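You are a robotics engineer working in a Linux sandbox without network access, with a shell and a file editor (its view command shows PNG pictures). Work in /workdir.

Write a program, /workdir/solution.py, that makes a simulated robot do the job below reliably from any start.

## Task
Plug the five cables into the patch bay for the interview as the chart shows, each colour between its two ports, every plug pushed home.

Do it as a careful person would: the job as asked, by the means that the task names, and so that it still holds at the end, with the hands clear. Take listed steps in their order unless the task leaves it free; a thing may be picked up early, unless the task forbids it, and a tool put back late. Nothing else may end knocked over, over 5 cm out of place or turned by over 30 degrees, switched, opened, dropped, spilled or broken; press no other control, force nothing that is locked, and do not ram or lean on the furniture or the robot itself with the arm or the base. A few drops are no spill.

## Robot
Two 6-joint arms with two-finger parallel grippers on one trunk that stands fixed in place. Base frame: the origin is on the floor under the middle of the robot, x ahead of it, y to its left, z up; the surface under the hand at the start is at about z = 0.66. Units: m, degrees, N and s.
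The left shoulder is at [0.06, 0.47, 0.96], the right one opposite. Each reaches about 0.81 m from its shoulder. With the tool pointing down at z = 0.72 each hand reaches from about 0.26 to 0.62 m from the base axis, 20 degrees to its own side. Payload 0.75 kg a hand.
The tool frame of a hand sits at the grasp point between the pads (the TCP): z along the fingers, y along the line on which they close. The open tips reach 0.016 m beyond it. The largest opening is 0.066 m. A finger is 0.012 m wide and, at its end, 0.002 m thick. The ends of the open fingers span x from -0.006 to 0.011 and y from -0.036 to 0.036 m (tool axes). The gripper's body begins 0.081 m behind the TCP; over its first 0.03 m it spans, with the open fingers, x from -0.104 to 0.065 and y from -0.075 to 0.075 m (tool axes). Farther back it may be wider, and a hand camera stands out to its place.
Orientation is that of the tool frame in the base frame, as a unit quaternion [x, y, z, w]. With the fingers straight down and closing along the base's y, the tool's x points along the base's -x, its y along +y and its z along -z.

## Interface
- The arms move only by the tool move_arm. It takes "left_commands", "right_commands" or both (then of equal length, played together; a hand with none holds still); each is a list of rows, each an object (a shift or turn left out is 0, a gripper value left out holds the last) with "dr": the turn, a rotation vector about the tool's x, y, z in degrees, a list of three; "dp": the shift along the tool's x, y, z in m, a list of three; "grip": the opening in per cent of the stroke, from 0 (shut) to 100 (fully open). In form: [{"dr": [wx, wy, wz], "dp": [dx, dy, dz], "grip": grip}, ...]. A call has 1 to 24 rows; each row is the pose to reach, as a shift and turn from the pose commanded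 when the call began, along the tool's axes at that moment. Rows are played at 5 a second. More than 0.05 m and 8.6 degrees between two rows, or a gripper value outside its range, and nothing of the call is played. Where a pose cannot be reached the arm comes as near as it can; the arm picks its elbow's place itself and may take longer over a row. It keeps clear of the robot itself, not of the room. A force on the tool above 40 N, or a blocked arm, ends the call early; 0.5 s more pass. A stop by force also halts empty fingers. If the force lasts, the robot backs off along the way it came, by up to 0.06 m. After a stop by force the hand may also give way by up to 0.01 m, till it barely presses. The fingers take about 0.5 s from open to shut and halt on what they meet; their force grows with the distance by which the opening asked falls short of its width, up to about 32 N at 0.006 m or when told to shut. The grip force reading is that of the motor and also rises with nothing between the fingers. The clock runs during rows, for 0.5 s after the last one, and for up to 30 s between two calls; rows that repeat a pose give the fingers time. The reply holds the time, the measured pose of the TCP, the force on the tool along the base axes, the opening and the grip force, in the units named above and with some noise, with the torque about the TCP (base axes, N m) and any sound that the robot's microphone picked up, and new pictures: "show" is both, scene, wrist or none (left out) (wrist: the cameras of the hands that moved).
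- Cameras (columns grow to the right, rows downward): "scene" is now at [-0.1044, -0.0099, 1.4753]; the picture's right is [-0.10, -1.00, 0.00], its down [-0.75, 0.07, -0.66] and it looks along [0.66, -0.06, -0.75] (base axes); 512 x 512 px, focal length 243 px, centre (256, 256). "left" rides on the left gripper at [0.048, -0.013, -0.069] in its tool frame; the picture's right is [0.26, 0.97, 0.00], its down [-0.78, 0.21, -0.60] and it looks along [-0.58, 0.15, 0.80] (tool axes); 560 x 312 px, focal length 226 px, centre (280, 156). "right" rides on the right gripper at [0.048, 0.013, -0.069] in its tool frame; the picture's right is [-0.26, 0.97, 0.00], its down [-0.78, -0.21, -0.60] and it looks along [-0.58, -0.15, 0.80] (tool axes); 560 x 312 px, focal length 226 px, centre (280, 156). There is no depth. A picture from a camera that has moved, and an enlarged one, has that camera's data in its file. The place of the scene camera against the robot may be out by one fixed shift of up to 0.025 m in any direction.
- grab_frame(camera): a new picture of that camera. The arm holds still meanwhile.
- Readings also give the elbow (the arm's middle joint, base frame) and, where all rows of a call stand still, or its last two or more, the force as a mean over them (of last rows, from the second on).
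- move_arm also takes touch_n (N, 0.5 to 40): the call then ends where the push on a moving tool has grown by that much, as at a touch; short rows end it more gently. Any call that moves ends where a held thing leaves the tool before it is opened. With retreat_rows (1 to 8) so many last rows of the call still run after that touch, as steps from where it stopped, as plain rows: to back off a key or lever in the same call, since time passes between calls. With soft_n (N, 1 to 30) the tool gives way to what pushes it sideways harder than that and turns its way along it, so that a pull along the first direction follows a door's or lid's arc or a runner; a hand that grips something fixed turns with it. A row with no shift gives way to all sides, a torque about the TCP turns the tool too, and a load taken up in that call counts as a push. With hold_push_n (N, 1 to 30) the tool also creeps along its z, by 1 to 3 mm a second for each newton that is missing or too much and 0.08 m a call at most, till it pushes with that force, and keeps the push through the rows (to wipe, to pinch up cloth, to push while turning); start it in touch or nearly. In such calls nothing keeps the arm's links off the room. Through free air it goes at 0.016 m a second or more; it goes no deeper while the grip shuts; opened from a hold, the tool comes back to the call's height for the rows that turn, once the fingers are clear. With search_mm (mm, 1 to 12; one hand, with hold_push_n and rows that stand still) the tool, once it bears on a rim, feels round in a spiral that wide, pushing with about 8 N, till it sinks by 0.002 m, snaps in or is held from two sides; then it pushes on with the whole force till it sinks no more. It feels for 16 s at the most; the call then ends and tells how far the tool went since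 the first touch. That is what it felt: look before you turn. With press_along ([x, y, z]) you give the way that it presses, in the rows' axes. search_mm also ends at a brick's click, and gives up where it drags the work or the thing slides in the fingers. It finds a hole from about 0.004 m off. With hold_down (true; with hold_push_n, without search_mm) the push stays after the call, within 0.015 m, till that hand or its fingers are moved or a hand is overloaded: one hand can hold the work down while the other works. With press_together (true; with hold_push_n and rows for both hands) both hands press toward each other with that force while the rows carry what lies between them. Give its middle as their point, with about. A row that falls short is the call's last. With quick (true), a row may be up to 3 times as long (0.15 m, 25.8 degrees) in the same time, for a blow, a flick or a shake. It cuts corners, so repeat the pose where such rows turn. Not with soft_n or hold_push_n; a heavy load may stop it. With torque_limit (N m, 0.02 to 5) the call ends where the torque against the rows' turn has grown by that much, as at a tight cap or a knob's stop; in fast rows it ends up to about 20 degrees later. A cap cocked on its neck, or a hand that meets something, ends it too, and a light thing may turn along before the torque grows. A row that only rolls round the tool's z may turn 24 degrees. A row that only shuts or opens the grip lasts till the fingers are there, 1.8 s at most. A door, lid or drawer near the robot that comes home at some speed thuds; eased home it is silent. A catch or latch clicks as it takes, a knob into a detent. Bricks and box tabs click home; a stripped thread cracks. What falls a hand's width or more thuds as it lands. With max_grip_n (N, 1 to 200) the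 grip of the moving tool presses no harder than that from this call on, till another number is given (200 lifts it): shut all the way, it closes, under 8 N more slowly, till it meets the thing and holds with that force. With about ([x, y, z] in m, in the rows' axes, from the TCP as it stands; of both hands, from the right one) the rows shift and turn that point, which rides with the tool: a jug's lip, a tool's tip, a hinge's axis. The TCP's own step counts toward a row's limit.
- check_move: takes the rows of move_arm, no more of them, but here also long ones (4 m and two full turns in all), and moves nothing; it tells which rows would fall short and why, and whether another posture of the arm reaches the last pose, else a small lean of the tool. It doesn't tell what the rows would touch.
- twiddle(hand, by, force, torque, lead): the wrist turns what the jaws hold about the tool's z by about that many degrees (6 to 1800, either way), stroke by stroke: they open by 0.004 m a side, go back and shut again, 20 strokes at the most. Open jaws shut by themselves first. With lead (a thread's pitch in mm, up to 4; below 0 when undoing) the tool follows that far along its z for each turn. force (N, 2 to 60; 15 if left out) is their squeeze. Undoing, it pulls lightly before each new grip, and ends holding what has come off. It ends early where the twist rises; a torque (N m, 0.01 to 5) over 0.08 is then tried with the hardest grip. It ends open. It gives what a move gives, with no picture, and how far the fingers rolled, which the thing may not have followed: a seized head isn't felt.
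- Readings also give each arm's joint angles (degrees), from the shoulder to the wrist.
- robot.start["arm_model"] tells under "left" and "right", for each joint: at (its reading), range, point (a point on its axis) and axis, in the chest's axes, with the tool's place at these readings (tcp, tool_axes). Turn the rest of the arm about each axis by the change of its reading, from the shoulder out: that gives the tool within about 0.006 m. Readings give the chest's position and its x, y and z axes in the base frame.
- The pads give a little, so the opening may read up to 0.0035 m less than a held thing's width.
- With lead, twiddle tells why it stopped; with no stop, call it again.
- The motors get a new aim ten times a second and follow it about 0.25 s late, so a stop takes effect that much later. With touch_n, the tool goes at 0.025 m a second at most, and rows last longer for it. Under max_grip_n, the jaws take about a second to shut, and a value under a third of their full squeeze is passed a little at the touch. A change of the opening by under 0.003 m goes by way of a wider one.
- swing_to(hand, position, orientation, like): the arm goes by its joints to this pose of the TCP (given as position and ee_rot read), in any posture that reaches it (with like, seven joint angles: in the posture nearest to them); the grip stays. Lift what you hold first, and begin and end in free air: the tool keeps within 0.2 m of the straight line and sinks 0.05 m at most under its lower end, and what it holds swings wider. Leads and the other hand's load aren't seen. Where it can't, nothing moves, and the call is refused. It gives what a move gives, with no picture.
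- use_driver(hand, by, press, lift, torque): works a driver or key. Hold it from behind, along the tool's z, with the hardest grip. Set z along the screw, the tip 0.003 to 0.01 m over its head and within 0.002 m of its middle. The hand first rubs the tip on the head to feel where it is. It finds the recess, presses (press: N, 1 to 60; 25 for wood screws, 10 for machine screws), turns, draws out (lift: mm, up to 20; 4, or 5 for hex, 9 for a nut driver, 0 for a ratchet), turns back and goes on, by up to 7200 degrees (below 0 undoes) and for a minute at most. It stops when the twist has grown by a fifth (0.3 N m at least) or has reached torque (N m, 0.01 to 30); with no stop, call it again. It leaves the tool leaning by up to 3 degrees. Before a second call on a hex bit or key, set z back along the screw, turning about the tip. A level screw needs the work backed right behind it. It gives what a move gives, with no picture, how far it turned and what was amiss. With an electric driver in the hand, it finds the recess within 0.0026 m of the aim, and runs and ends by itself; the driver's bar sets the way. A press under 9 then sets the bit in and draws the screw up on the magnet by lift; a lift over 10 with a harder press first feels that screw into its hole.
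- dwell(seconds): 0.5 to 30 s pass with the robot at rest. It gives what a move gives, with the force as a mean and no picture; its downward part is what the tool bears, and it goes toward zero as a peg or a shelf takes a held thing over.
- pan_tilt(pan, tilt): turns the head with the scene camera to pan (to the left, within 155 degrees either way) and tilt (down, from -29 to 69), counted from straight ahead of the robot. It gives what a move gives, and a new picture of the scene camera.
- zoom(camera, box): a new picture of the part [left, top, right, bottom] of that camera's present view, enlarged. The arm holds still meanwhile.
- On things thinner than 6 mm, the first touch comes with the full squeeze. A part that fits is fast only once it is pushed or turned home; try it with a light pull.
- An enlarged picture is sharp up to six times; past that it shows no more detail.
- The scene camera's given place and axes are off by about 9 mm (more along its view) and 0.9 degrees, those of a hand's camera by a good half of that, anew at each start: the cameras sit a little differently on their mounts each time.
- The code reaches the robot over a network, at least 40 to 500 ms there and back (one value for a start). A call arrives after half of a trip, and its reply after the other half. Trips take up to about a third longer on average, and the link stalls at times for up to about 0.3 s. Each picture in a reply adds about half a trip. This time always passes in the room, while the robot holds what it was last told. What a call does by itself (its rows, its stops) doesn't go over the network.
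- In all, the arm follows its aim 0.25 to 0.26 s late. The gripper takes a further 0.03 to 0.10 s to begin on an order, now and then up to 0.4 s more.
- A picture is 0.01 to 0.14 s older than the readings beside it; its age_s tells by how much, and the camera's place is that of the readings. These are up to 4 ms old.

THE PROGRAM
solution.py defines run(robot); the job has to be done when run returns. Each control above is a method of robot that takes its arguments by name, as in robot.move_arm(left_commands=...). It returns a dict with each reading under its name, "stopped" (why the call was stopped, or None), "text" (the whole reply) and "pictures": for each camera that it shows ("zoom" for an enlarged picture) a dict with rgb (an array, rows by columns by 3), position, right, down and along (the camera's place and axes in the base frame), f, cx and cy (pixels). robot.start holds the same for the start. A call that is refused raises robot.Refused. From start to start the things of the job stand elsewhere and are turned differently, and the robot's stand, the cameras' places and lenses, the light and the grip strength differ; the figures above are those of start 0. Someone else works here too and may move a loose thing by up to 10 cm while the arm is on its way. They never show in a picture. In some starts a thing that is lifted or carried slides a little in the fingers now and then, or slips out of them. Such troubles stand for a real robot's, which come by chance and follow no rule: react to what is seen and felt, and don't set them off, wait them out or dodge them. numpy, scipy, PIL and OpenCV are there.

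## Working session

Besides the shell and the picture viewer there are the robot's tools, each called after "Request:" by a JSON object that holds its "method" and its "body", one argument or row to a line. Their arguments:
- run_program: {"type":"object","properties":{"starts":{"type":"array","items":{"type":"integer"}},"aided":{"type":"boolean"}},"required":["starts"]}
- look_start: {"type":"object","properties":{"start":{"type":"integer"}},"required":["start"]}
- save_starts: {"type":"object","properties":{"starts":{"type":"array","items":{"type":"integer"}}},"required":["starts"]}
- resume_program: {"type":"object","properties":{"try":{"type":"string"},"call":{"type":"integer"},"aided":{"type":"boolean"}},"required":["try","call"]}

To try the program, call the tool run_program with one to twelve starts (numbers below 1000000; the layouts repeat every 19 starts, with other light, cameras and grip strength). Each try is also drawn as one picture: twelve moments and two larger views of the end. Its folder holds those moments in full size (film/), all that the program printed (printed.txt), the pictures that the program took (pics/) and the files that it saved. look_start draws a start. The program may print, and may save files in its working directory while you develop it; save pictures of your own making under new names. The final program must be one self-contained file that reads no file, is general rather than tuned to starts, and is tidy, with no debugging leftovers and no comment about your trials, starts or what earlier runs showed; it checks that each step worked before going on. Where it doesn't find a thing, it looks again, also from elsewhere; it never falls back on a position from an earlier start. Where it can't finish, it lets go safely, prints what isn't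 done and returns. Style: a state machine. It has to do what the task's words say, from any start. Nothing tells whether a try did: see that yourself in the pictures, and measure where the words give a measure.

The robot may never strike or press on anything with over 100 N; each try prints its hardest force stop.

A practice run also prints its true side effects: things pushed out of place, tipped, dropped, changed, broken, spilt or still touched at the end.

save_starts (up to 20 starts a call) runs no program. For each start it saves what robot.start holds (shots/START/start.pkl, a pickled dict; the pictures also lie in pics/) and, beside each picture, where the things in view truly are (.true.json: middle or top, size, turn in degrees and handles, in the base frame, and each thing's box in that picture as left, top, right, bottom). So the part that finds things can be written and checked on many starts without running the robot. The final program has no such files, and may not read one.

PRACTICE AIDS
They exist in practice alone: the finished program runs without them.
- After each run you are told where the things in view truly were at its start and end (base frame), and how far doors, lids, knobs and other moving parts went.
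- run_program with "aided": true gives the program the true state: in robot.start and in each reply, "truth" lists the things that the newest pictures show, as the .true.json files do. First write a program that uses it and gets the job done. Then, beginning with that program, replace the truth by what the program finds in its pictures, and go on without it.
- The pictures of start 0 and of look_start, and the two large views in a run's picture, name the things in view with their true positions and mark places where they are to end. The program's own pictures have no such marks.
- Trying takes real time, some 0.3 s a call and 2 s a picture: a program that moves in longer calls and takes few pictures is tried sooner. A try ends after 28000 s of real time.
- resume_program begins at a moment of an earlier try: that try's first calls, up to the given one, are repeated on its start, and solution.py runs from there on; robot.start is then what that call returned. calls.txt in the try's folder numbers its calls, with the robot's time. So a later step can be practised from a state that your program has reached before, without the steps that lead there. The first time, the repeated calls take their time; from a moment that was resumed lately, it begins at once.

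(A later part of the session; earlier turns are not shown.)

```bash
cd /workdir && ls && wc -l src/*.py && cat src/a_arm.py
```

```text
__pycache__
build.sh
dev.py
exp_pre.py
fitk.py
fitk2.py
geo.py
k2.py
kin.py
lg.sh
lib0.py
lib1.py
m.png
m2.png
mont.py
pics
runs
sb.sh
shots
show.py
solution.py
src
start0
t1.py
t10.py
t11.py
t12.py
t13.py
t14.py
t15.py
t16.py
t17.py
t18.py
t19.py
t2.py
t3.py
t4.py
t5.py
t6.py
t7.py
t8.py
t9.py
  230 src/a_arm.py
  449 src/b_see.py
  197 src/c_hand.py
  134 src/d_port.py
   45 src/e1.py
   74 src/e2.py
   39 src/e3.py
   13 src/e4.py
   18 src/e5.py
   79 src/e_chart.py
  419 src/f_job.py
   37 src/x_dev.py
 1734 total
from collections import Counter
from contextlib import suppress

import numpy as np
import cv2
from PIL import Image, ImageDraw, ImageFont
from scipy import ndimage, optimize
from scipy.spatial.transform import Rotation

X, Y, Z = np.eye(3)
DOWN = np.diag([-1.0, 1.0, -1.0])


def turn(axis, degrees):
    return Rotation.from_rotvec(np.radians(degrees) * np.asarray(axis, float)).as_matrix()


def rotvec(matrix):
    return Rotation.from_matrix(matrix).as_rotvec()


def rotmat(vector):
    return Rotation.from_rotvec(vector).as_matrix()


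def unit(vector):
    return vector / np.linalg.norm(vector, axis=-1, keepdims=True)


def norm(vector):
    return float(np.linalg.norm(vector))


def attitude(yaw=0.0, roll=0.0, lean=0.0):
    """Tool axes for a plug that points along yaw, the fingers leaning toward its tip."""
    return turn(Z, yaw) @ turn(X, roll) @ turn(Y, -lean) @ DOWN


class Trouble(Exception):
    """A step did not work out."""


class Kinematics:
    """Forward and inverse kinematics of one arm's six moving joints."""

    JOINTS = [0, 1, 3, 4, 5, 6]

    def __init__(self, start, side):
        model, chest = start["arm_model"][side], np.array(start["chest position"])
        self.home = np.radians(model["at"])[self.JOINTS]
        self.limits = np.radians(model["range"])[self.JOINTS]
        self.points = np.array(model["point"])[self.JOINTS] + chest
        self.axes = unit(np.array(model["axis"])[self.JOINTS])
        self.tcp = np.array(model["tcp"]) + chest
        self.tool = Rotation.from_matrix(np.array(model["tool_axes"]).T).as_matrix()

    def forward(self, q):
        """Position, axes and Jacobian of the tool."""
        R, t, axes, points = np.eye(3), np.zeros(3), [], []
        for axis, point, step in zip(self.axes, self.points, rotmat(self.axes * (q - self.home)[:, None])):
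            axes.append(R @ axis)
            points.append(R @ point + t)
            R, t = R @ step, R @ (point - step @ point) + t
        p, axes = R @ self.tcp + t, np.array(axes)
        return p, R @ self.tool, np.vstack([np.cross(axes, p - np.array(points)).T, axes.T])

    def inverse(self, p, R, q, calm=0.0):
        """The joint angles next to q that reach the pose, or None.

        With calm, a nearly straight wrist gives up a little of the turn rather than spin the forearm.
        """
        first, forearm = q[3], np.eye(6)[3] * calm
        scale = np.array([10, 10, 10, 1, 1, 1, 1])
        for _ in range(50):
            here, axes, J = self.forward(q)
            error = scale * np.r_[p - here, rotvec(R @ axes.T), calm * (first - q[3])]
            J = scale[:, None] * np.vstack([J, forearm])
            step = np.linalg.solve(J.T @ J + 1e-6 * np.eye(6), J.T @ error)
            if np.abs(step).max() < 1e-4:
                return q if norm(p - here) < 0.001 else None
            q = q + step * min(1.0, 0.5 / np.abs(step).max())
        return None

    def postures(self, p, R):
        """The postures that reach the pose with some room left at every joint."""
        for wrist in (1.0, -1.0, 0.4):
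            q = self.inverse(p, R, np.r_[self.home[:3], 0.0, wrist, 0.0], calm=0.02)
            if q is not None and 0.35 < q[2] < np.pi:
                break
        else:
            return []
        found = []
        for twin in (q, q * [1, 1, 1, 1, -1, 1] + [0, 0, 0, np.pi, 0, np.pi]):
            twin = (twin + np.pi) % (2 * np.pi) - np.pi
            if np.all((twin > self.limits[:, 0] + 0.03) & (twin < self.limits[:, 1] - 0.03)):
                found.append(twin)
        return found


class Arm:
    """One arm: its readings, the pose that it was last told, and its moves."""

    STIFFNESS = np.array([60.0, 150, 150, 25, 60, 8])
    # Friction and sag: how far a joint's command has to lead, either way, before the joint follows.
    SLACK = np.radians([[-0.12, -2.0, -0.82, -0.22, -0.24, -0.12], [0.12, -0.28, 0.08, 0.18, 0.2, 0.12]])

    def __init__(self, robot, side):
        self.robot, self.side = robot, side
        self.sign = 1 if side == "left" else -1
        self.kin = Kinematics(robot.start, side)
        self.learnt = np.zeros((2, 6))
        self.read(robot.start)
        self.aim, self.aim_axes = self.p.copy(), self.R.copy()

    def read(self, reply):
        self.reply = reply
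        self.p = np.array(reply[self.side + "_position"])
        self.R = Rotation.from_quat(reply[self.side + "_ee_rot"]).as_matrix()
        self.q = np.radians(reply[self.side + "_joint angles"])[Kinematics.JOINTS]
        self.force = np.array(reply[self.side + "_ft_force"])
        self.width = reply[self.side + "_grip_width"]

    def take_reply(self, reply, p, R):
        """Notes where a call left the arm; tells whether it ran to its end."""
        self.read(reply)
        whole = not reply["stopped"] and "out of reach" not in reply["text"]
        self.aim, self.aim_axes = (p, R) if whole else (self.p.copy(), self.R.copy())
        trace(self, "stop", reply["stopped"] or "out of reach") if not whole else None
        if "left the tool" in (reply["stopped"] or ""):
            raise Trouble("the plug slipped out of the fingers")
        return whole

    def play(self, poses, grip=None, **options):
        """Sends the poses as rows."""
        for first in range(0, len(poses), 24):
            part = poses[first:first + 24]
            rows = [{"dp": (self.aim_axes.T @ (p - self.aim)).tolist(),
                     "dr": np.degrees(rotvec(self.aim_axes.T @ R)).tolist()} for p, R in part]
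            if grip is not None:
                rows[0]["grip"] = float(np.clip(100 * grip / 0.066, 0, 100))
            if not self.take_reply(self.robot.move_arm(**{self.side + "_commands": rows}, **options), *part[-1]):
                return False
        return True

    def steps_to(self, p, R, step):
        twist = rotvec(R @ self.aim_axes.T)
        count = int(max(1, np.ceil(norm(p - self.aim) / step), np.ceil(np.degrees(norm(twist)) / 5)))
        return [(self.aim + (p - self.aim) * k / count, rotmat(twist * k / count) @ self.aim_axes)
                for k in range(1, count + 1)]

    def shift(self, offset, step=0.02, **options):
        return self.play(self.steps_to(self.aim + offset, self.aim_axes, step), **options)

    def set_grip(self, width):
        return self.play([(self.aim, self.aim_axes)], grip=width)

    def rise(self, height):
        """Lifts the hand with the wrist as it is, which keeps a nearly straight wrist from spinning."""
        q, poses = self.q.copy(), []
        p0, R0, _ = self.kin.forward(q)
        count = int(np.ceil(height / 0.012))
        for _ in range(count):
            q[:3] += np.linalg.lstsq(self.kin.forward(q)[2][:3, :3], Z * height / count, rcond=0.05)[0]
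            p, R, _ = self.kin.forward(q)
            poses.append((self.aim + p - p0, R @ R0.T @ self.aim_axes))
        return self.play(poses)

    def postures(self, p, R, flip_cost=0.0):
        """The postures for the pose, the handiest first."""
        cost = lambda q: np.abs(q - self.q)[3:].sum() + 1.5 * abs(q[3]) + flip_cost * (q[4] * self.q[4] < 0)
        return sorted(self.kin.postures(p, R), key=cost)

    def swing(self, p, R, q):
        """Goes by the joints to the pose, in the posture q."""
        reply = self.robot.swing_to(hand=self.side, position=p.tolist(), like=np.degrees(np.insert(q, 2, 0)).tolist(),
                                    orientation=Rotation.from_matrix(R).as_quat().tolist())
        self.learnt[:] = 0
        return self.take_reply(reply, p, R)

    def can_glide(self, q):
        """Whether the wrist stays bent all the way to that posture."""
        return q[4] * self.q[4] > 0 and min(abs(q[4]), abs(self.q[4])) > np.radians(11)

    def glide(self, p, R, q):
        """Goes to the pose in rows along which all joints turn evenly."""
        poses = [self.kin.forward(between)[:2] for between in np.linspace(self.q, q, 21)]
        length = max(max(norm(b[0] - a[0]) / 0.028, np.degrees(norm(rotvec(b[1] @ a[1].T))) / 6) for a, b in zip(poses, poses[1:]))
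        count = int(np.ceil(max(20 * length, np.degrees(np.abs(q - self.q).max()) / 8, 2)))
        self.learnt[:] = 0
        return self.play([self.kin.forward(between)[:2] for between in np.linspace(self.q, q, count + 1)[1:-1]] + [(p, R)])

    def joints_to(self, J, p, R):
        """The small change of the joints that takes the tool from its reading to the pose."""
        scale = np.array([10, 10, 10, 1, 1, 1])
        J = scale[:, None] * J
        return np.linalg.solve(J.T @ J + 3e-4 * np.eye(6), J.T @ (scale * np.r_[p - self.p, rotvec(R @ self.R.T)]))

    def slack(self):
        """The joints' slack; that of the shoulder grows with the reach."""
        reach = norm((self.p - self.kin.points[0])[:2])
        return self.SLACK * [1, reach / 0.5, 1, 1, 1, 1] + self.learnt

    def command_for(self, p, R, push=np.zeros(3)):
        """The command that takes up each joint's slack and brings the reading to the pose, or pushes that hard."""
        J = self.kin.forward(self.q)[2]
        wanted, lead = self.joints_to(J, p, R), self.joints_to(J, self.aim, self.aim_axes)
        give = J[:3].T @ push / self.STIFFNESS
        move = J @ (np.clip(lead - give + 12 * wanted, *self.slack()) + give)
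        return p + move[:3], rotmat(move[3:]) @ R

    def steer(self, p, R, step=0.01, **options):
        """One move through free air toward the pose; the slack is learnt from how the joints follow."""
        before = self.q
        if not self.play(self.steps_to(*self.command_for(p, R), step), **options):
            return False
        lead, moved = self.joints_to(self.kin.forward(self.q)[2], self.aim, self.aim_axes), self.q - before
        beyond, ways = lead - self.slack(), np.array([[-1], [1]])
        told = (ways * moved > np.radians(0.25)) | (ways * beyond > 0)
        self.learnt = np.clip(self.learnt + 0.3 * told * beyond, -0.01, 0.01)
        return True

    def settle(self, p, R, within, tries=3, **options):
        """Steers till the reading is that near to the pose."""
        for _ in range(tries):
            if not self.steer(p, R, **options):
                return False
            trace(self, "settle", (self.p - p) * 1000, np.degrees(rotvec(self.R @ R.T)))
            if norm(self.p - p) < within and norm(rotvec(self.R @ R.T)) < 12 * within:
                break
        return True
```

```bash
cd /workdir && cat src/b_see.py
```

```text
# ---------------------------------------------------------------- pictures and edge fitting

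FINGER_TIP, FINGER_HALF, FINGER_THICK = 0.016, 0.005, 0.002
FINGER_FLARE, FINGER_WEDGE, FINGER_SLOPE = 0.2, 0.42, 0.08
# Cross-sections of a finger's blade and knuckle: height along the tool, half width, inner and outer face.
FINGER_PARTS = (((0.016, 0.005, 0.0, 0.002), (-0.045, 0.0175, 0.005, 0.028)),
                ((-0.036, 0.015, 0.008, 0.038), (-0.050, 0.015, 0.008, 0.055)))


class View:
    """A picture with its camera."""

    def __init__(self, picture, shift=0.0, hand=None, twist=np.eye(3)):
        self.rgb = np.asarray(picture["rgb"], np.float32)[..., :3]
        self.origin = np.array(picture["position"], float) + shift
        self.hand = hand
        axes = np.array([picture["right"], picture["down"], picture["along"]], float).T
        self.axes = twist @ Rotation.from_matrix(axes).as_matrix()
        self.f = float(picture["f"])
        self.centre = np.array([picture["cx"], picture["cy"]], float) - 0.5
        self.size = np.array(self.rgb.shape[1::-1])

    def local(self, points):
        return (points - self.origin) @ self.axes

    def project(self, points):
        local = self.local(points)
        return self.centre + self.f * local[..., :2] / np.maximum(local[..., 2:], 1e-3)

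    def ray(self, pixels):
        flat = (np.asarray(pixels, float) - self.centre) / self.f
        return unit(np.concatenate([flat, np.ones_like(flat[..., :1])], axis=-1) @ self.axes.T)

    def on_level(self, pixels, height):
        ray = self.ray(pixels)
        return self.origin + ray * (height - self.origin[2]) / np.minimum(ray[..., 2:], -1e-3)

    def holds(self, pixels, margin=0.0):
        return np.all((pixels >= margin) & (pixels <= self.size - 1 - margin), axis=-1)

    def box_round(self, point, times):
        """The part of the picture round the point that a zoom enlarges so many times."""
        half = self.size / 2 / times
        middle = np.clip(self.project(point), half, self.size - half)
        return [int(edge) for edge in np.r_[middle - half, middle + half]]

    def mix(self, weights):
        return self.rgb @ np.asarray(weights, np.float32)

    def finger_mask(self, sides=(-1, 1), margin=0.001):
        """Where the fingers of the camera's own hand cover the picture."""
        mask = np.zeros(self.rgb.shape[:2], np.uint8)
        if self.hand is not None:
            p, R, width = self.hand
            for side in sides:
                for part in FINGER_PARTS:
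                    corners = [(x * half, side * (width / 2 + y), z)
                               for z, half, inner, outer in part for x in (-1, 1) for y in (inner, outer)]
                    pixels = self.project(np.array(corners) @ R.T + p)
                    cv2.fillConvexPoly(mask, cv2.convexHull(np.rint(pixels).astype(np.int32)), 1)
        grow = 2 * int(round(margin * self.f / 0.09)) + 1
        return cv2.dilate(mask, cv2.getStructuringElement(cv2.MORPH_ELLIPSE, (grow, grow))) > 0

    def shows(self, points, covered):
        """Which points lie in the picture and outside the mask."""
        pixels = self.project(points)
        column, row = np.clip(np.rint(pixels), 0, self.size - 1).astype(int).T
        return self.holds(pixels, 2) & (self.local(points)[:, 2] > 0.02) & ~covered[row, column]


def sample(image, pixels):
    pixels = np.asarray(pixels, np.float32)
    return cv2.remap(image, pixels[..., 0], pixels[..., 1], cv2.INTER_LINEAR, borderMode=cv2.BORDER_REPLICATE)


def find_edges(image, pixels, normals, reach):
    """Along each normal: the offset, in pixels, of the best edge, and its steepness.

    In a grey image an edge is a fall in brightness, in a colour image any change.
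    """
    steps = np.arange(-np.ceil(reach) - 1.5, np.ceil(reach) + 1.6, 0.5)
    line = pixels[:, None] + steps[:, None] * normals[:, None]
    across = normals[:, None, ::-1] * [1, -1]
    left, middle, right = (sample(image, line + side * across) for side in (-1.0, 0.0, 1.0))
    profile = (left + middle + right) / 3
    fall, skew = profile[:, :-2] - profile[:, 2:], (left - right)[:, 1:-1]
    if image.ndim == 3:
        fall, skew = np.linalg.norm(fall, axis=2), np.linalg.norm(skew, axis=2)
    fall, steps = fall - 0.5 * np.abs(skew), steps[1:-1]
    peaks = (fall[:, 1:-1] >= fall[:, :-2]) & (fall[:, 1:-1] >= fall[:, 2:])
    best = 1 + np.argmax(peaks * fall[:, 1:-1] * np.exp(-(steps[1:-1] / reach) ** 2), axis=1)
    rows = np.arange(len(pixels))
    before, peak, after = (fall[rows, best + k] for k in (-1, 0, 1))
    fine = 0.25 * (before - after) / np.minimum(before - 2 * peak + after, -1e-6)
    return steps[best] + np.clip(fine, -0.25, 0.25), peak * peaks[rows, best - 1]


class Fit:
    """A model's pose, how well it is known (covariance), and how well each point of its outline met an edge."""

    def __init__(self, p, R, doubt, met=np.zeros(1)):
        self.p, self.R, self.doubt, self.met = p, R, doubt, met

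    @classmethod
    def guess(cls, p, R, shift, twist, axes=np.eye(3)):
        """A pose that may be off by shift (m) and twist (degrees) along the axes."""
        spread = np.kron(np.eye(2), axes) * np.r_[np.ones(3) * shift, np.ones(3) * np.radians(twist)]
        return cls(np.asarray(p, float), R, spread @ spread.T)

    def scatter(self, count):
        """This pose and others that are as likely."""
        steps = np.random.default_rng(0).multivariate_normal(np.zeros(6), self.doubt, count - 1)
        return [self] + [Fit(self.p + step[:3], rotmat(step[3:]) @ self.R, self.doubt) for step in steps]


def fit_edges(view, image, outline, prior, reaches, contrast, start=None):
    """Moves a rigid model till its outline lies on the picture's edges.

    outline(p, R) gives points on the edges, their tangents, and directions toward the darker side.
    """
    p, R = (start or prior).p, (start or prior).R
    known = np.linalg.inv(prior.doubt)
    for reach in reaches:
        points, tangents, outward = outline(p, R)
        if len(points) < 8:
            return Fit(prior.p, prior.R, prior.doubt)
        pixels = view.project(points)
        along = unit(view.project(points + 1e-4 * tangents) - pixels + 1e-12)
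        normals = along[:, ::-1] * [1, -1]
        normals *= np.where(np.sum(normals * (view.project(points + 1e-4 * outward) - pixels), 1) < 0, -1, 1)[:, None]
        offsets, steepness = find_edges(image, pixels, normals, reach)
        local = view.local(points)
        local[:, 2] = np.maximum(local[:, 2], 0.02)
        strong = view.holds(pixels, 2) * np.clip(2 * steepness / contrast - 1, 0, 1)
        slope = np.c_[normals, -np.sum(normals * local[:, :2], 1) / local[:, 2]] * view.f / local[:, 2:]
        slope = slope @ view.axes.T
        J = np.c_[slope, np.cross(points - p, slope)]
        drift = np.r_[p - prior.p, rotvec(R @ prior.R.T)]
        step = np.zeros(6)
        for width in (reach, 0.6 * reach, 0.4 * reach):
            met = strong * np.clip(1 - ((offsets - J @ step) / max(width, 1.5)) ** 2, 0, 1) ** 2
            scaled = J * (met / (0.5 * reach) ** 2)[:, None]
            information = scaled.T @ J + known
            step = np.linalg.solve(information, scaled.T @ offsets - known @ drift)
        p, R = p + step[:3], rotmat(step[3:]) @ R
    return Fit(p, R, np.linalg.inv(information), met)


def rigid(points, tangents, outward):
    return lambda p, R: (points @ R.T + p, tangents @ R.T, outward @ R.T)


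def fit_fingertips(view):
    """How far the camera sits from where the view has it (tool axes), and how well the fingertips fit."""
    p, R, width = view.hand
    parts = []
    for side in (-1, 1):
        corner = np.array([FINGER_HALF, side * width / 2, FINGER_TIP])
        for start, way, length, bright in (
                (corner, -X, 2 * FINGER_HALF, Z - 0.3 * side * Y),
                (corner + side * FINGER_THICK * Y, unit(np.array([FINGER_FLARE, side * FINGER_WEDGE, -1])), 0.02, X),
                (corner - 2 * FINGER_HALF * X, unit(np.array([-FINGER_FLARE, side * FINGER_SLOPE, -1])), 0.02, -side * Y)):
            parts += [(start + way * k, way, -bright) for k in np.arange(0.001, length - 0.0005, 0.001)]
    outline = rigid(*(np.array(column) for column in zip(*parts)))
    image = np.log(view.rgb.max(2) + 20)
    prior = Fit.guess(p, R, 0.007, 0.01)
    fits = [fit_edges(view, image, outline, prior, (20, 12, 8, 5, 3, 2, 1.5), 0.15, start) for start in prior.scatter(8)]
    best = max(fits, key=lambda fit: fit.met.mean())
    return R.T @ (p - best.p), best.met.mean()


# ---------------------------------------------------------------- the patch bay

# The bay's frame lies amid the row of ports, x into the bay, z up.
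PORT_COUNT, PORT_PITCH, PORT_HEIGHT = 12, 0.036, 0.045
RING_RADIUS, HOLE_RADIUS = 0.00875, 0.00375
BAY_WIDTH, BAY_DEPTH, BAY_TOP = 0.46, 0.16, 0.043
STRIP_END, STRIP_GAP, STRIP_LOW, STRIP_HIGH = 0.2163, 0.001, 0.0102, 0.038
DESK = 0.66


def port_place(index):
    return Y * PORT_PITCH * ((PORT_COUNT - 1) / 2 - index)


def bay_edges():
    """Points, tangents and dark sides of the rings and the label strips."""
    parts = []

    def straight(a, b, dark, spacing):
        a, b = np.array(a, float), np.array(b, float)
        count = int(norm(b - a) / spacing)
        parts.extend((a + (b - a) * (k + 0.5) / count, unit(b - a), dark) for k in range(count))

    for index in range(PORT_COUNT):
        for radius, count, sign in ((RING_RADIUS, 24, 1), (HOLE_RADIUS, 8, -1)):
            for angle in np.arange(count) * 2 * np.pi / count:
                spoke = np.array([0, np.cos(angle), np.sin(angle)])
                parts.append((port_place(index) + radius * spoke, np.cross(X, spoke), sign * spoke))
    straight((0, -STRIP_END, STRIP_LOW), (0, STRIP_END, STRIP_LOW), -Z, 0.004)
    straight((0, -STRIP_END, STRIP_HIGH), (0, STRIP_END, STRIP_HIGH), Z, 0.004)
    for side in (-1, 1):
        straight((0, side * STRIP_END, STRIP_LOW), (0, side * STRIP_END, STRIP_HIGH), side * Y, 0.002)
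        straight((0, side * STRIP_GAP, STRIP_LOW), (0, side * STRIP_GAP, STRIP_HIGH), -side * Y, 0.002)
    return [np.array(column) for column in zip(*parts)]


BAY_EDGES = bay_edges()


def bay_image(view):
    return np.sqrt(view.rgb.min(2) + 5)


def bay_outline(view, covered, origin=0.0):
    def outline(p, R):
        points, tangents, outward = rigid(BAY_EDGES[0] - origin, *BAY_EDGES[1:])(p, R)
        free = view.shows(points, covered)
        return points[free], tangents[free], outward[free]
    return outline


def bay_score(fit):
    return fit.met.sum() - 0.5 * (1 - fit.met).sum()


def likely_bays(view, prior, covered, pivot, count):
    """Those of many poses like the prior that put the label strips on bright pixels and the case on dark ones."""
    along = np.linspace(-0.2, 0.2, 21)
    bands = ((0, 0.013, 1), (0, 0.035, 1), (0.012, BAY_TOP, 1), (0, -0.014, -1), (0, -0.024, -1), (0.045, BAY_TOP, -1))
    points = np.array([(x, y, z) for x, z, _ in bands for y in along]) - pivot
    signs = np.repeat([sign for _, _, sign in bands], len(along))
    light = bay_image(view)
    light = np.clip((light - (light[~covered].min() + light.max()) / 2) / (0.15 * np.ptp(light)), -1, 1) * ~covered
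    steps = np.random.default_rng(0).multivariate_normal(np.zeros(6), prior.doubt, 8000)
    axes = rotmat(steps[:, 3:]) @ prior.R
    pixels = view.project(prior.p + steps[:, None, :3] + points @ axes.transpose(0, 2, 1))
    scores = (sample(cv2.GaussianBlur(light, (0, 0), 2.5), pixels) * view.holds(pixels)) @ signs
    return [prior] + [Fit(prior.p + steps[k, :3], axes[k], prior.doubt) for k in np.argsort(-scores)[:count]]


def search_bay(view, prior, covered, tries, reaches, pivot=np.zeros(3)):
    """The bay near the prior, which gives the place of the pivot, a point of the bay's frame.

    The row of ports repeats, so shifts by whole ports are tried too; margin tells how much better the best one fits.
    """
    image, outline = bay_image(view), bay_outline(view, covered, pivot)
    best = max((fit_edges(view, image, outline, prior, reaches, 0.8, start)
                for start in likely_bays(view, prior, covered, pivot, tries)), key=lambda fit: fit.met.sum())
    shifted = []
    for ports in range(-4, 5):
        start = Fit(best.p + ports * PORT_PITCH * best.R[:, 1], best.R, prior.doubt)
        shifted.append(fit_edges(view, image, outline, start, reaches[-3:], 0.8))
    best, second = sorted(shifted, key=bay_score, reverse=True)[:2]
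    best.p, best.margin = best.p - best.R @ pivot, bay_score(best) - bay_score(second)
    return best


def spot_bay(view):
    """Rough poses of the bay on the desk: where a bright strip lies over a dark band, between dark ends."""
    along = np.linspace(-0.2, 0.2, 15)
    bright = [(0, y, z) for y in along for z in (0.015, 0.033)]
    dark = [(x, y, z) for y in along for x, z in ((0, -0.015), (0.075, BAY_TOP), (0.145, BAY_TOP))]
    ends = [(x, side * 0.222, BAY_TOP) for side in (-1, 1) for x in (0.04, 0.07, 0.1, 0.13, 0.15)]
    image = np.sqrt(cv2.GaussianBlur(view.rgb.max(2), (0, 0), 1.5))
    places = np.stack(np.meshgrid(np.arange(0.30, 0.66, 0.004), np.arange(-0.3, 0.3, 0.008), DESK + PORT_HEIGHT), -1)
    places, found = places.reshape(-1, 3), []
    for yaw in np.arange(-24, 25, 2):
        R = turn(Z, yaw)
        level = lambda points: sample(image, view.project(places[:, None] + np.array(points) @ R.T)).mean(1)
        score = 2 * level(bright) - 1.5 * level(dark) - 0.5 * level(ends)
        found.append((score.max(), places[score.argmax()], R))
    return max(found, key=lambda entry: entry[0])[1:]


# ---------------------------------------------------------------- plugs

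# A plug's frame lies amid its barrel, x toward the tip.
BARREL_RADIUS, BARREL_END, PIN_RADIUS, PIN_END, PIN_TIP = 0.00745, 0.0141, 0.00315, 0.0438, 0.045
SEATED, FILL = 0.015, 0.72
RELIEF = ((-0.016, 0.005), (-0.019, 0.0047), (-0.022, 0.0043), (-0.025, 0.004))
# For each colour: its hue, how far that may stray, and a mix of red, green and blue in which it stands out.
COLOURS = {"red": (0, 14, (1, -2, 1)), "yellow": (49, 11, (-1, 2, -1)), "green": (125, 35, (-1, 2, -1)),
           "blue": (220, 20, (-1.4, 0, 1.4)), "purple": (272, 22, (1, -2, 1))}


def frame_along(axis):
    side = unit(np.cross(Z + 0.01 * Y, axis))
    return np.column_stack([axis, side, np.cross(axis, side)])


def cylinder_outline(eye, radius, first, last, count):
    """Points, tangents and outer sides of the outline of a cylinder along x, seen from eye."""
    toward = unit(eye * [0, 1, 1] + 1e-9)
    aside = np.cross(X, toward)
    graze = np.arccos(np.clip(radius / (eye @ toward + 1e-9), 0, 1))
    spokes = lambda angles: np.outer(np.cos(angles), toward) + np.outer(np.sin(angles), aside)
    parts = []
    for side, end in ((-1, first), (1, last)):
        spoke = spokes(np.full(count, side * graze))
        stations = np.linspace(first + 0.0015, last - 0.0015, count)[:, None] * X
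        parts.append((stations + radius * spoke, np.tile(X, (count, 1)), spoke))
        facing = side * (eye[0] - end) > 0
        spoke = spokes(np.linspace(graze, 2 * np.pi - graze, count) if facing else np.linspace(-graze, graze, count))
        parts.append((end * X + radius * spoke, np.cross(X, spoke), spoke + side * X))
    return [np.vstack(column) for column in zip(*parts)]


def plug_outline(view, covered, with_pin):
    """The outline of a plug, less what the plug itself or the mask hides."""
    def outline(p, R):
        eye = (view.origin - p) @ R
        parts = [cylinder_outline(eye, BARREL_RADIUS, -BARREL_END, BARREL_END, 24)]
        discs = list(RELIEF)
        if with_pin:
            pin = cylinder_outline(eye, PIN_RADIUS, BARREL_END, PIN_END, 16)
            parts.append([column[pin[0][:, 0] > BARREL_END + 0.001] for column in pin])
            discs.append((BARREL_END - 1e-5, BARREL_RADIUS + 0.0004))
        points, tangents, outward = (np.vstack(column) for column in zip(*parts))
        free = view.shows(points @ R.T + p, covered)
        for station, radius in discs:
            share = (station - eye[0]) / (points[:, 0] - eye[0] + 1e-9)
            passing = np.linalg.norm((eye + share[:, None] * (points - eye))[:, 1:], axis=1)
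            free &= ~((share > 0) & (share < 0.99) & (passing < radius))
        return points[free] @ R.T + p, tangents[free] @ R.T, outward[free] @ R.T
    return outline


def plug_mask(view, centre, axis):
    """Where a plug covers the picture."""
    mask, R = np.zeros(view.rgb.shape[:2], np.uint8), frame_along(axis)
    for radius, first, last in ((BARREL_RADIUS + 0.0006, -0.025, BARREL_END), (PIN_RADIUS + 0.0006, 0.0, PIN_END)):
        points = cylinder_outline((view.origin - centre) @ R, radius, first, last, 12)[0]
        cv2.fillConvexPoly(mask, cv2.convexHull(np.rint(view.project(points @ R.T + centre)).astype(np.int32)), 1)
    return mask > 0


def fit_plug(view, colour, prior, covered, tries):
    """The plug of that colour near the prior pose: first by its colour, then by all its edges."""
    scale = view.f / max(view.local(prior.p)[2], 0.03)
    reaches = np.maximum(2.0, scale * np.array([4, 3, 2, 1.5, 1, 0.6]) / 1000)
    image, outline = view.mix(COLOURS[colour][2]), plug_outline(view, covered, False)
    fits = [fit_edges(view, image, outline, prior, reaches, 12, start) for start in prior.scatter(tries)]
    rough = max(fits, key=lambda fit: fit.met.sum())
    reaches = np.maximum(1.5, scale * np.array([1, 0.8, 0.6, 0.4, 0.3]) / 1000)
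    fine = fit_edges(view, np.sqrt(view.rgb + 5), plug_outline(view, covered, True), prior, reaches, 0.6, rough)
    fine.coloured = rough.met.sum()
    return fine


def colour_mask(view, colour):
    hue, saturation, value = cv2.split(cv2.cvtColor(cv2.GaussianBlur(view.rgb, (0, 0), 0.7), cv2.COLOR_RGB2HSV))
    middle, stray, _ = COLOURS[colour]
    least = 0.45 if colour in ("red", "yellow") else 0.25
    return (np.abs((hue - middle + 180) % 360 - 180) < stray) & (saturation > least) & (value > 30)


def barrel_fill(view, painted, fit, covered):
    """The share of the barrel's picture that has the plug's colour."""
    axis = fit.R[:, 0]
    across = unit(np.cross(axis, fit.p - view.origin))
    points = np.array([fit.p + x * axis + y * across for x in np.linspace(-0.009, 0.012, 8) for y in np.linspace(-0.0052, 0.0052, 5)])
    points = points[view.shows(points, covered)]
    return sample(painted.astype(np.float32), view.project(points[None])).mean() if len(points) > 12 else 0.0


def point_to_tip(view, colour, fit):
    """Turns the fit round if its tip lies at the end with the black sleeve and the cable."""
    mask, light = colour_mask(view, colour).astype(np.float32), np.log(view.rgb.max(2) + 10)

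    def rear_signs(axis):
        def patch(image, stations, radius):
            offsets = [k * radius * fit.R[:, 1] for k in (-1, 0, 1)]
            return sample(image, view.project(fit.p + np.array(stations)[:, None, None] * axis + offsets))
        sleeve = patch(light, (0.018, 0.02, 0.022, 0.024), 0.0012).mean(1).min()
        return 1.5 * patch(mask, (0.029, 0.033, 0.037, 0.041), 0.0025).max(1).mean() - sleeve

    fit.sureness = rear_signs(-fit.R[:, 0]) - rear_signs(fit.R[:, 0])
    if fit.sureness < 0:
        fit.R, fit.sureness = frame_along(-fit.R[:, 0]), -fit.sureness
    return fit


def resting_places(view, pixels, bay):
    """Where the middle of a plug would lie that shows at these pixels: on the desk, a tray or the bay's top."""
    high = view.on_level(pixels, bay.p[2] + BAY_TOP + BARREL_RADIUS)
    local = (high - bay.p) @ bay.R
    on_top = (np.abs(local[..., 0] - BAY_DEPTH / 2) < BAY_DEPTH / 2) & (np.abs(local[..., 1]) < BAY_WIDTH / 2)
    return np.where(on_top[..., None], high, view.on_level(pixels, DESK + 0.011))


def spot_plugs(view, colour, covered, bay):
    """The plugs of that colour that lie about."""
    places = resting_places(view, np.stack(np.meshgrid(np.arange(view.size[0]), np.arange(view.size[1])), -1), bay)
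    scale = view.f / np.maximum(view.local(places)[..., 2], 0.03)
    on_desk = (np.abs(places[..., 0] - 0.42) < 0.3) & (np.abs(places[..., 1]) < 0.72)
    painted = colour_mask(view, colour)
    thickness = ndimage.distance_transform_edt(painted & on_desk & ~covered) / scale
    labels, count = ndimage.label((thickness > 0.0042) & (thickness * scale > 1.9))
    image, outline, found = view.mix(COLOURS[colour][2]), plug_outline(view, covered, False), []
    for row, column in ndimage.center_of_mass(thickness ** 4, labels, range(1, count + 1)):
        reaches = np.maximum(2.0, scale[int(row), int(column)] * np.array([6, 4, 3, 2, 1.5, 1]) / 1000)
        centre = resting_places(view, [column, row], bay)
        priors = [Fit.guess(centre, turn(Z, yaw), (0.008, 0.008, 0.006), (1, 5, 20), turn(Z, yaw)) for yaw in range(0, 180, 20)]
        fit = max((fit_edges(view, image, outline, prior, reaches, 12) for prior in priors), key=lambda fit: fit.met.sum())
        fit.fill = barrel_fill(view, painted, fit, covered)
        if fit.met.sum() > 30 and fit.fill > FILL and all(norm(fit.p - other.p) > 0.012 for other in found):
            found.append(point_to_tip(view, colour, fit))
    return found


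def spot_offered(view, colour, guess, covered):
    """The plug that the other hand holds out some way from the guess, or None; its width tells how far it is."""
    painted = colour_mask(view, colour)
    thickness = ndimage.distance_transform_edt(painted & ~covered)
    labels, count = ndimage.label(thickness > 0.6 * view.f * BARREL_RADIUS / view.local(guess.p)[2])
    found = []
    for label in range(1, count + 1):
        ray = view.ray(ndimage.center_of_mass(thickness ** 4, labels, label)[::-1])
        distance = view.f * BARREL_RADIUS / thickness[labels == label].max() / (ray @ view.axes[:, 2])
        prior = Fit.guess(view.origin + distance * ray, guess.R, (0.08 * distance, 0.003, 0.003), 8, frame_along(ray))
        fit = fit_plug(view, colour, prior, covered, 30)
        trace(None, "offered", (fit.p - guess.p) * 1000, np.degrees(fit.R[:, 0] - guess.R[:, 0]), fit.coloured, barrel_fill(view, painted, fit, covered))
        if fit.coloured > 30 and barrel_fill(view, painted, fit, covered) > FILL and norm(fit.p - guess.p) < 0.07:
            found.append(fit)
    return min(found, key=lambda fit: norm(fit.p - guess.p), default=None)


def plug_gap(view, bay, index, colour):
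    """How far the plug of that colour stands out of the port, or None if there is none."""
    axis, covered = bay.R[:, 0], view.finger_mask()
    seat = bay.p + bay.R @ port_place(index) - SEATED * axis
    image, outline = view.mix(COLOURS[colour][2]), plug_outline(view, covered, False)
    priors = [Fit.guess(seat - gap * axis, bay.R, (0.004, 0.0006, 0.0003), (0.5, 1, 1.5), bay.R) for gap in np.arange(0, 0.025, 0.004)]
    fit = max((fit_edges(view, image, outline, prior, (4, 3, 2, 1.5), 12) for prior in priors), key=lambda fit: fit.met.sum())
    fill = barrel_fill(view, colour_mask(view, colour), fit, covered)
    trace(None, "gap", index, colour, (seat - fit.p) @ bay.R * 1000, fit.met.sum(), fill)
    return (seat - fit.p) @ axis if fit.met.sum() > 25 and fill > 0.5 else None


def find_wall(view):
    """How far ahead the wooden desk top ends, where the wall stands."""
    hue, saturation, _ = cv2.split(cv2.cvtColor(view.rgb, cv2.COLOR_RGB2HSV))
    wood = ndimage.binary_opening((hue > 15) & (hue < 38) & (saturation > 0.33), np.ones((3, 3)))
    places = view.on_level(np.argwhere(wood)[:, ::-1], DESK)
    ahead = places[(np.abs(places[:, 1]) < 0.6) & (places[:, 0] < 0.85), 0]
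    return np.percentile(ahead, 99) if len(ahead) else 0.0
```

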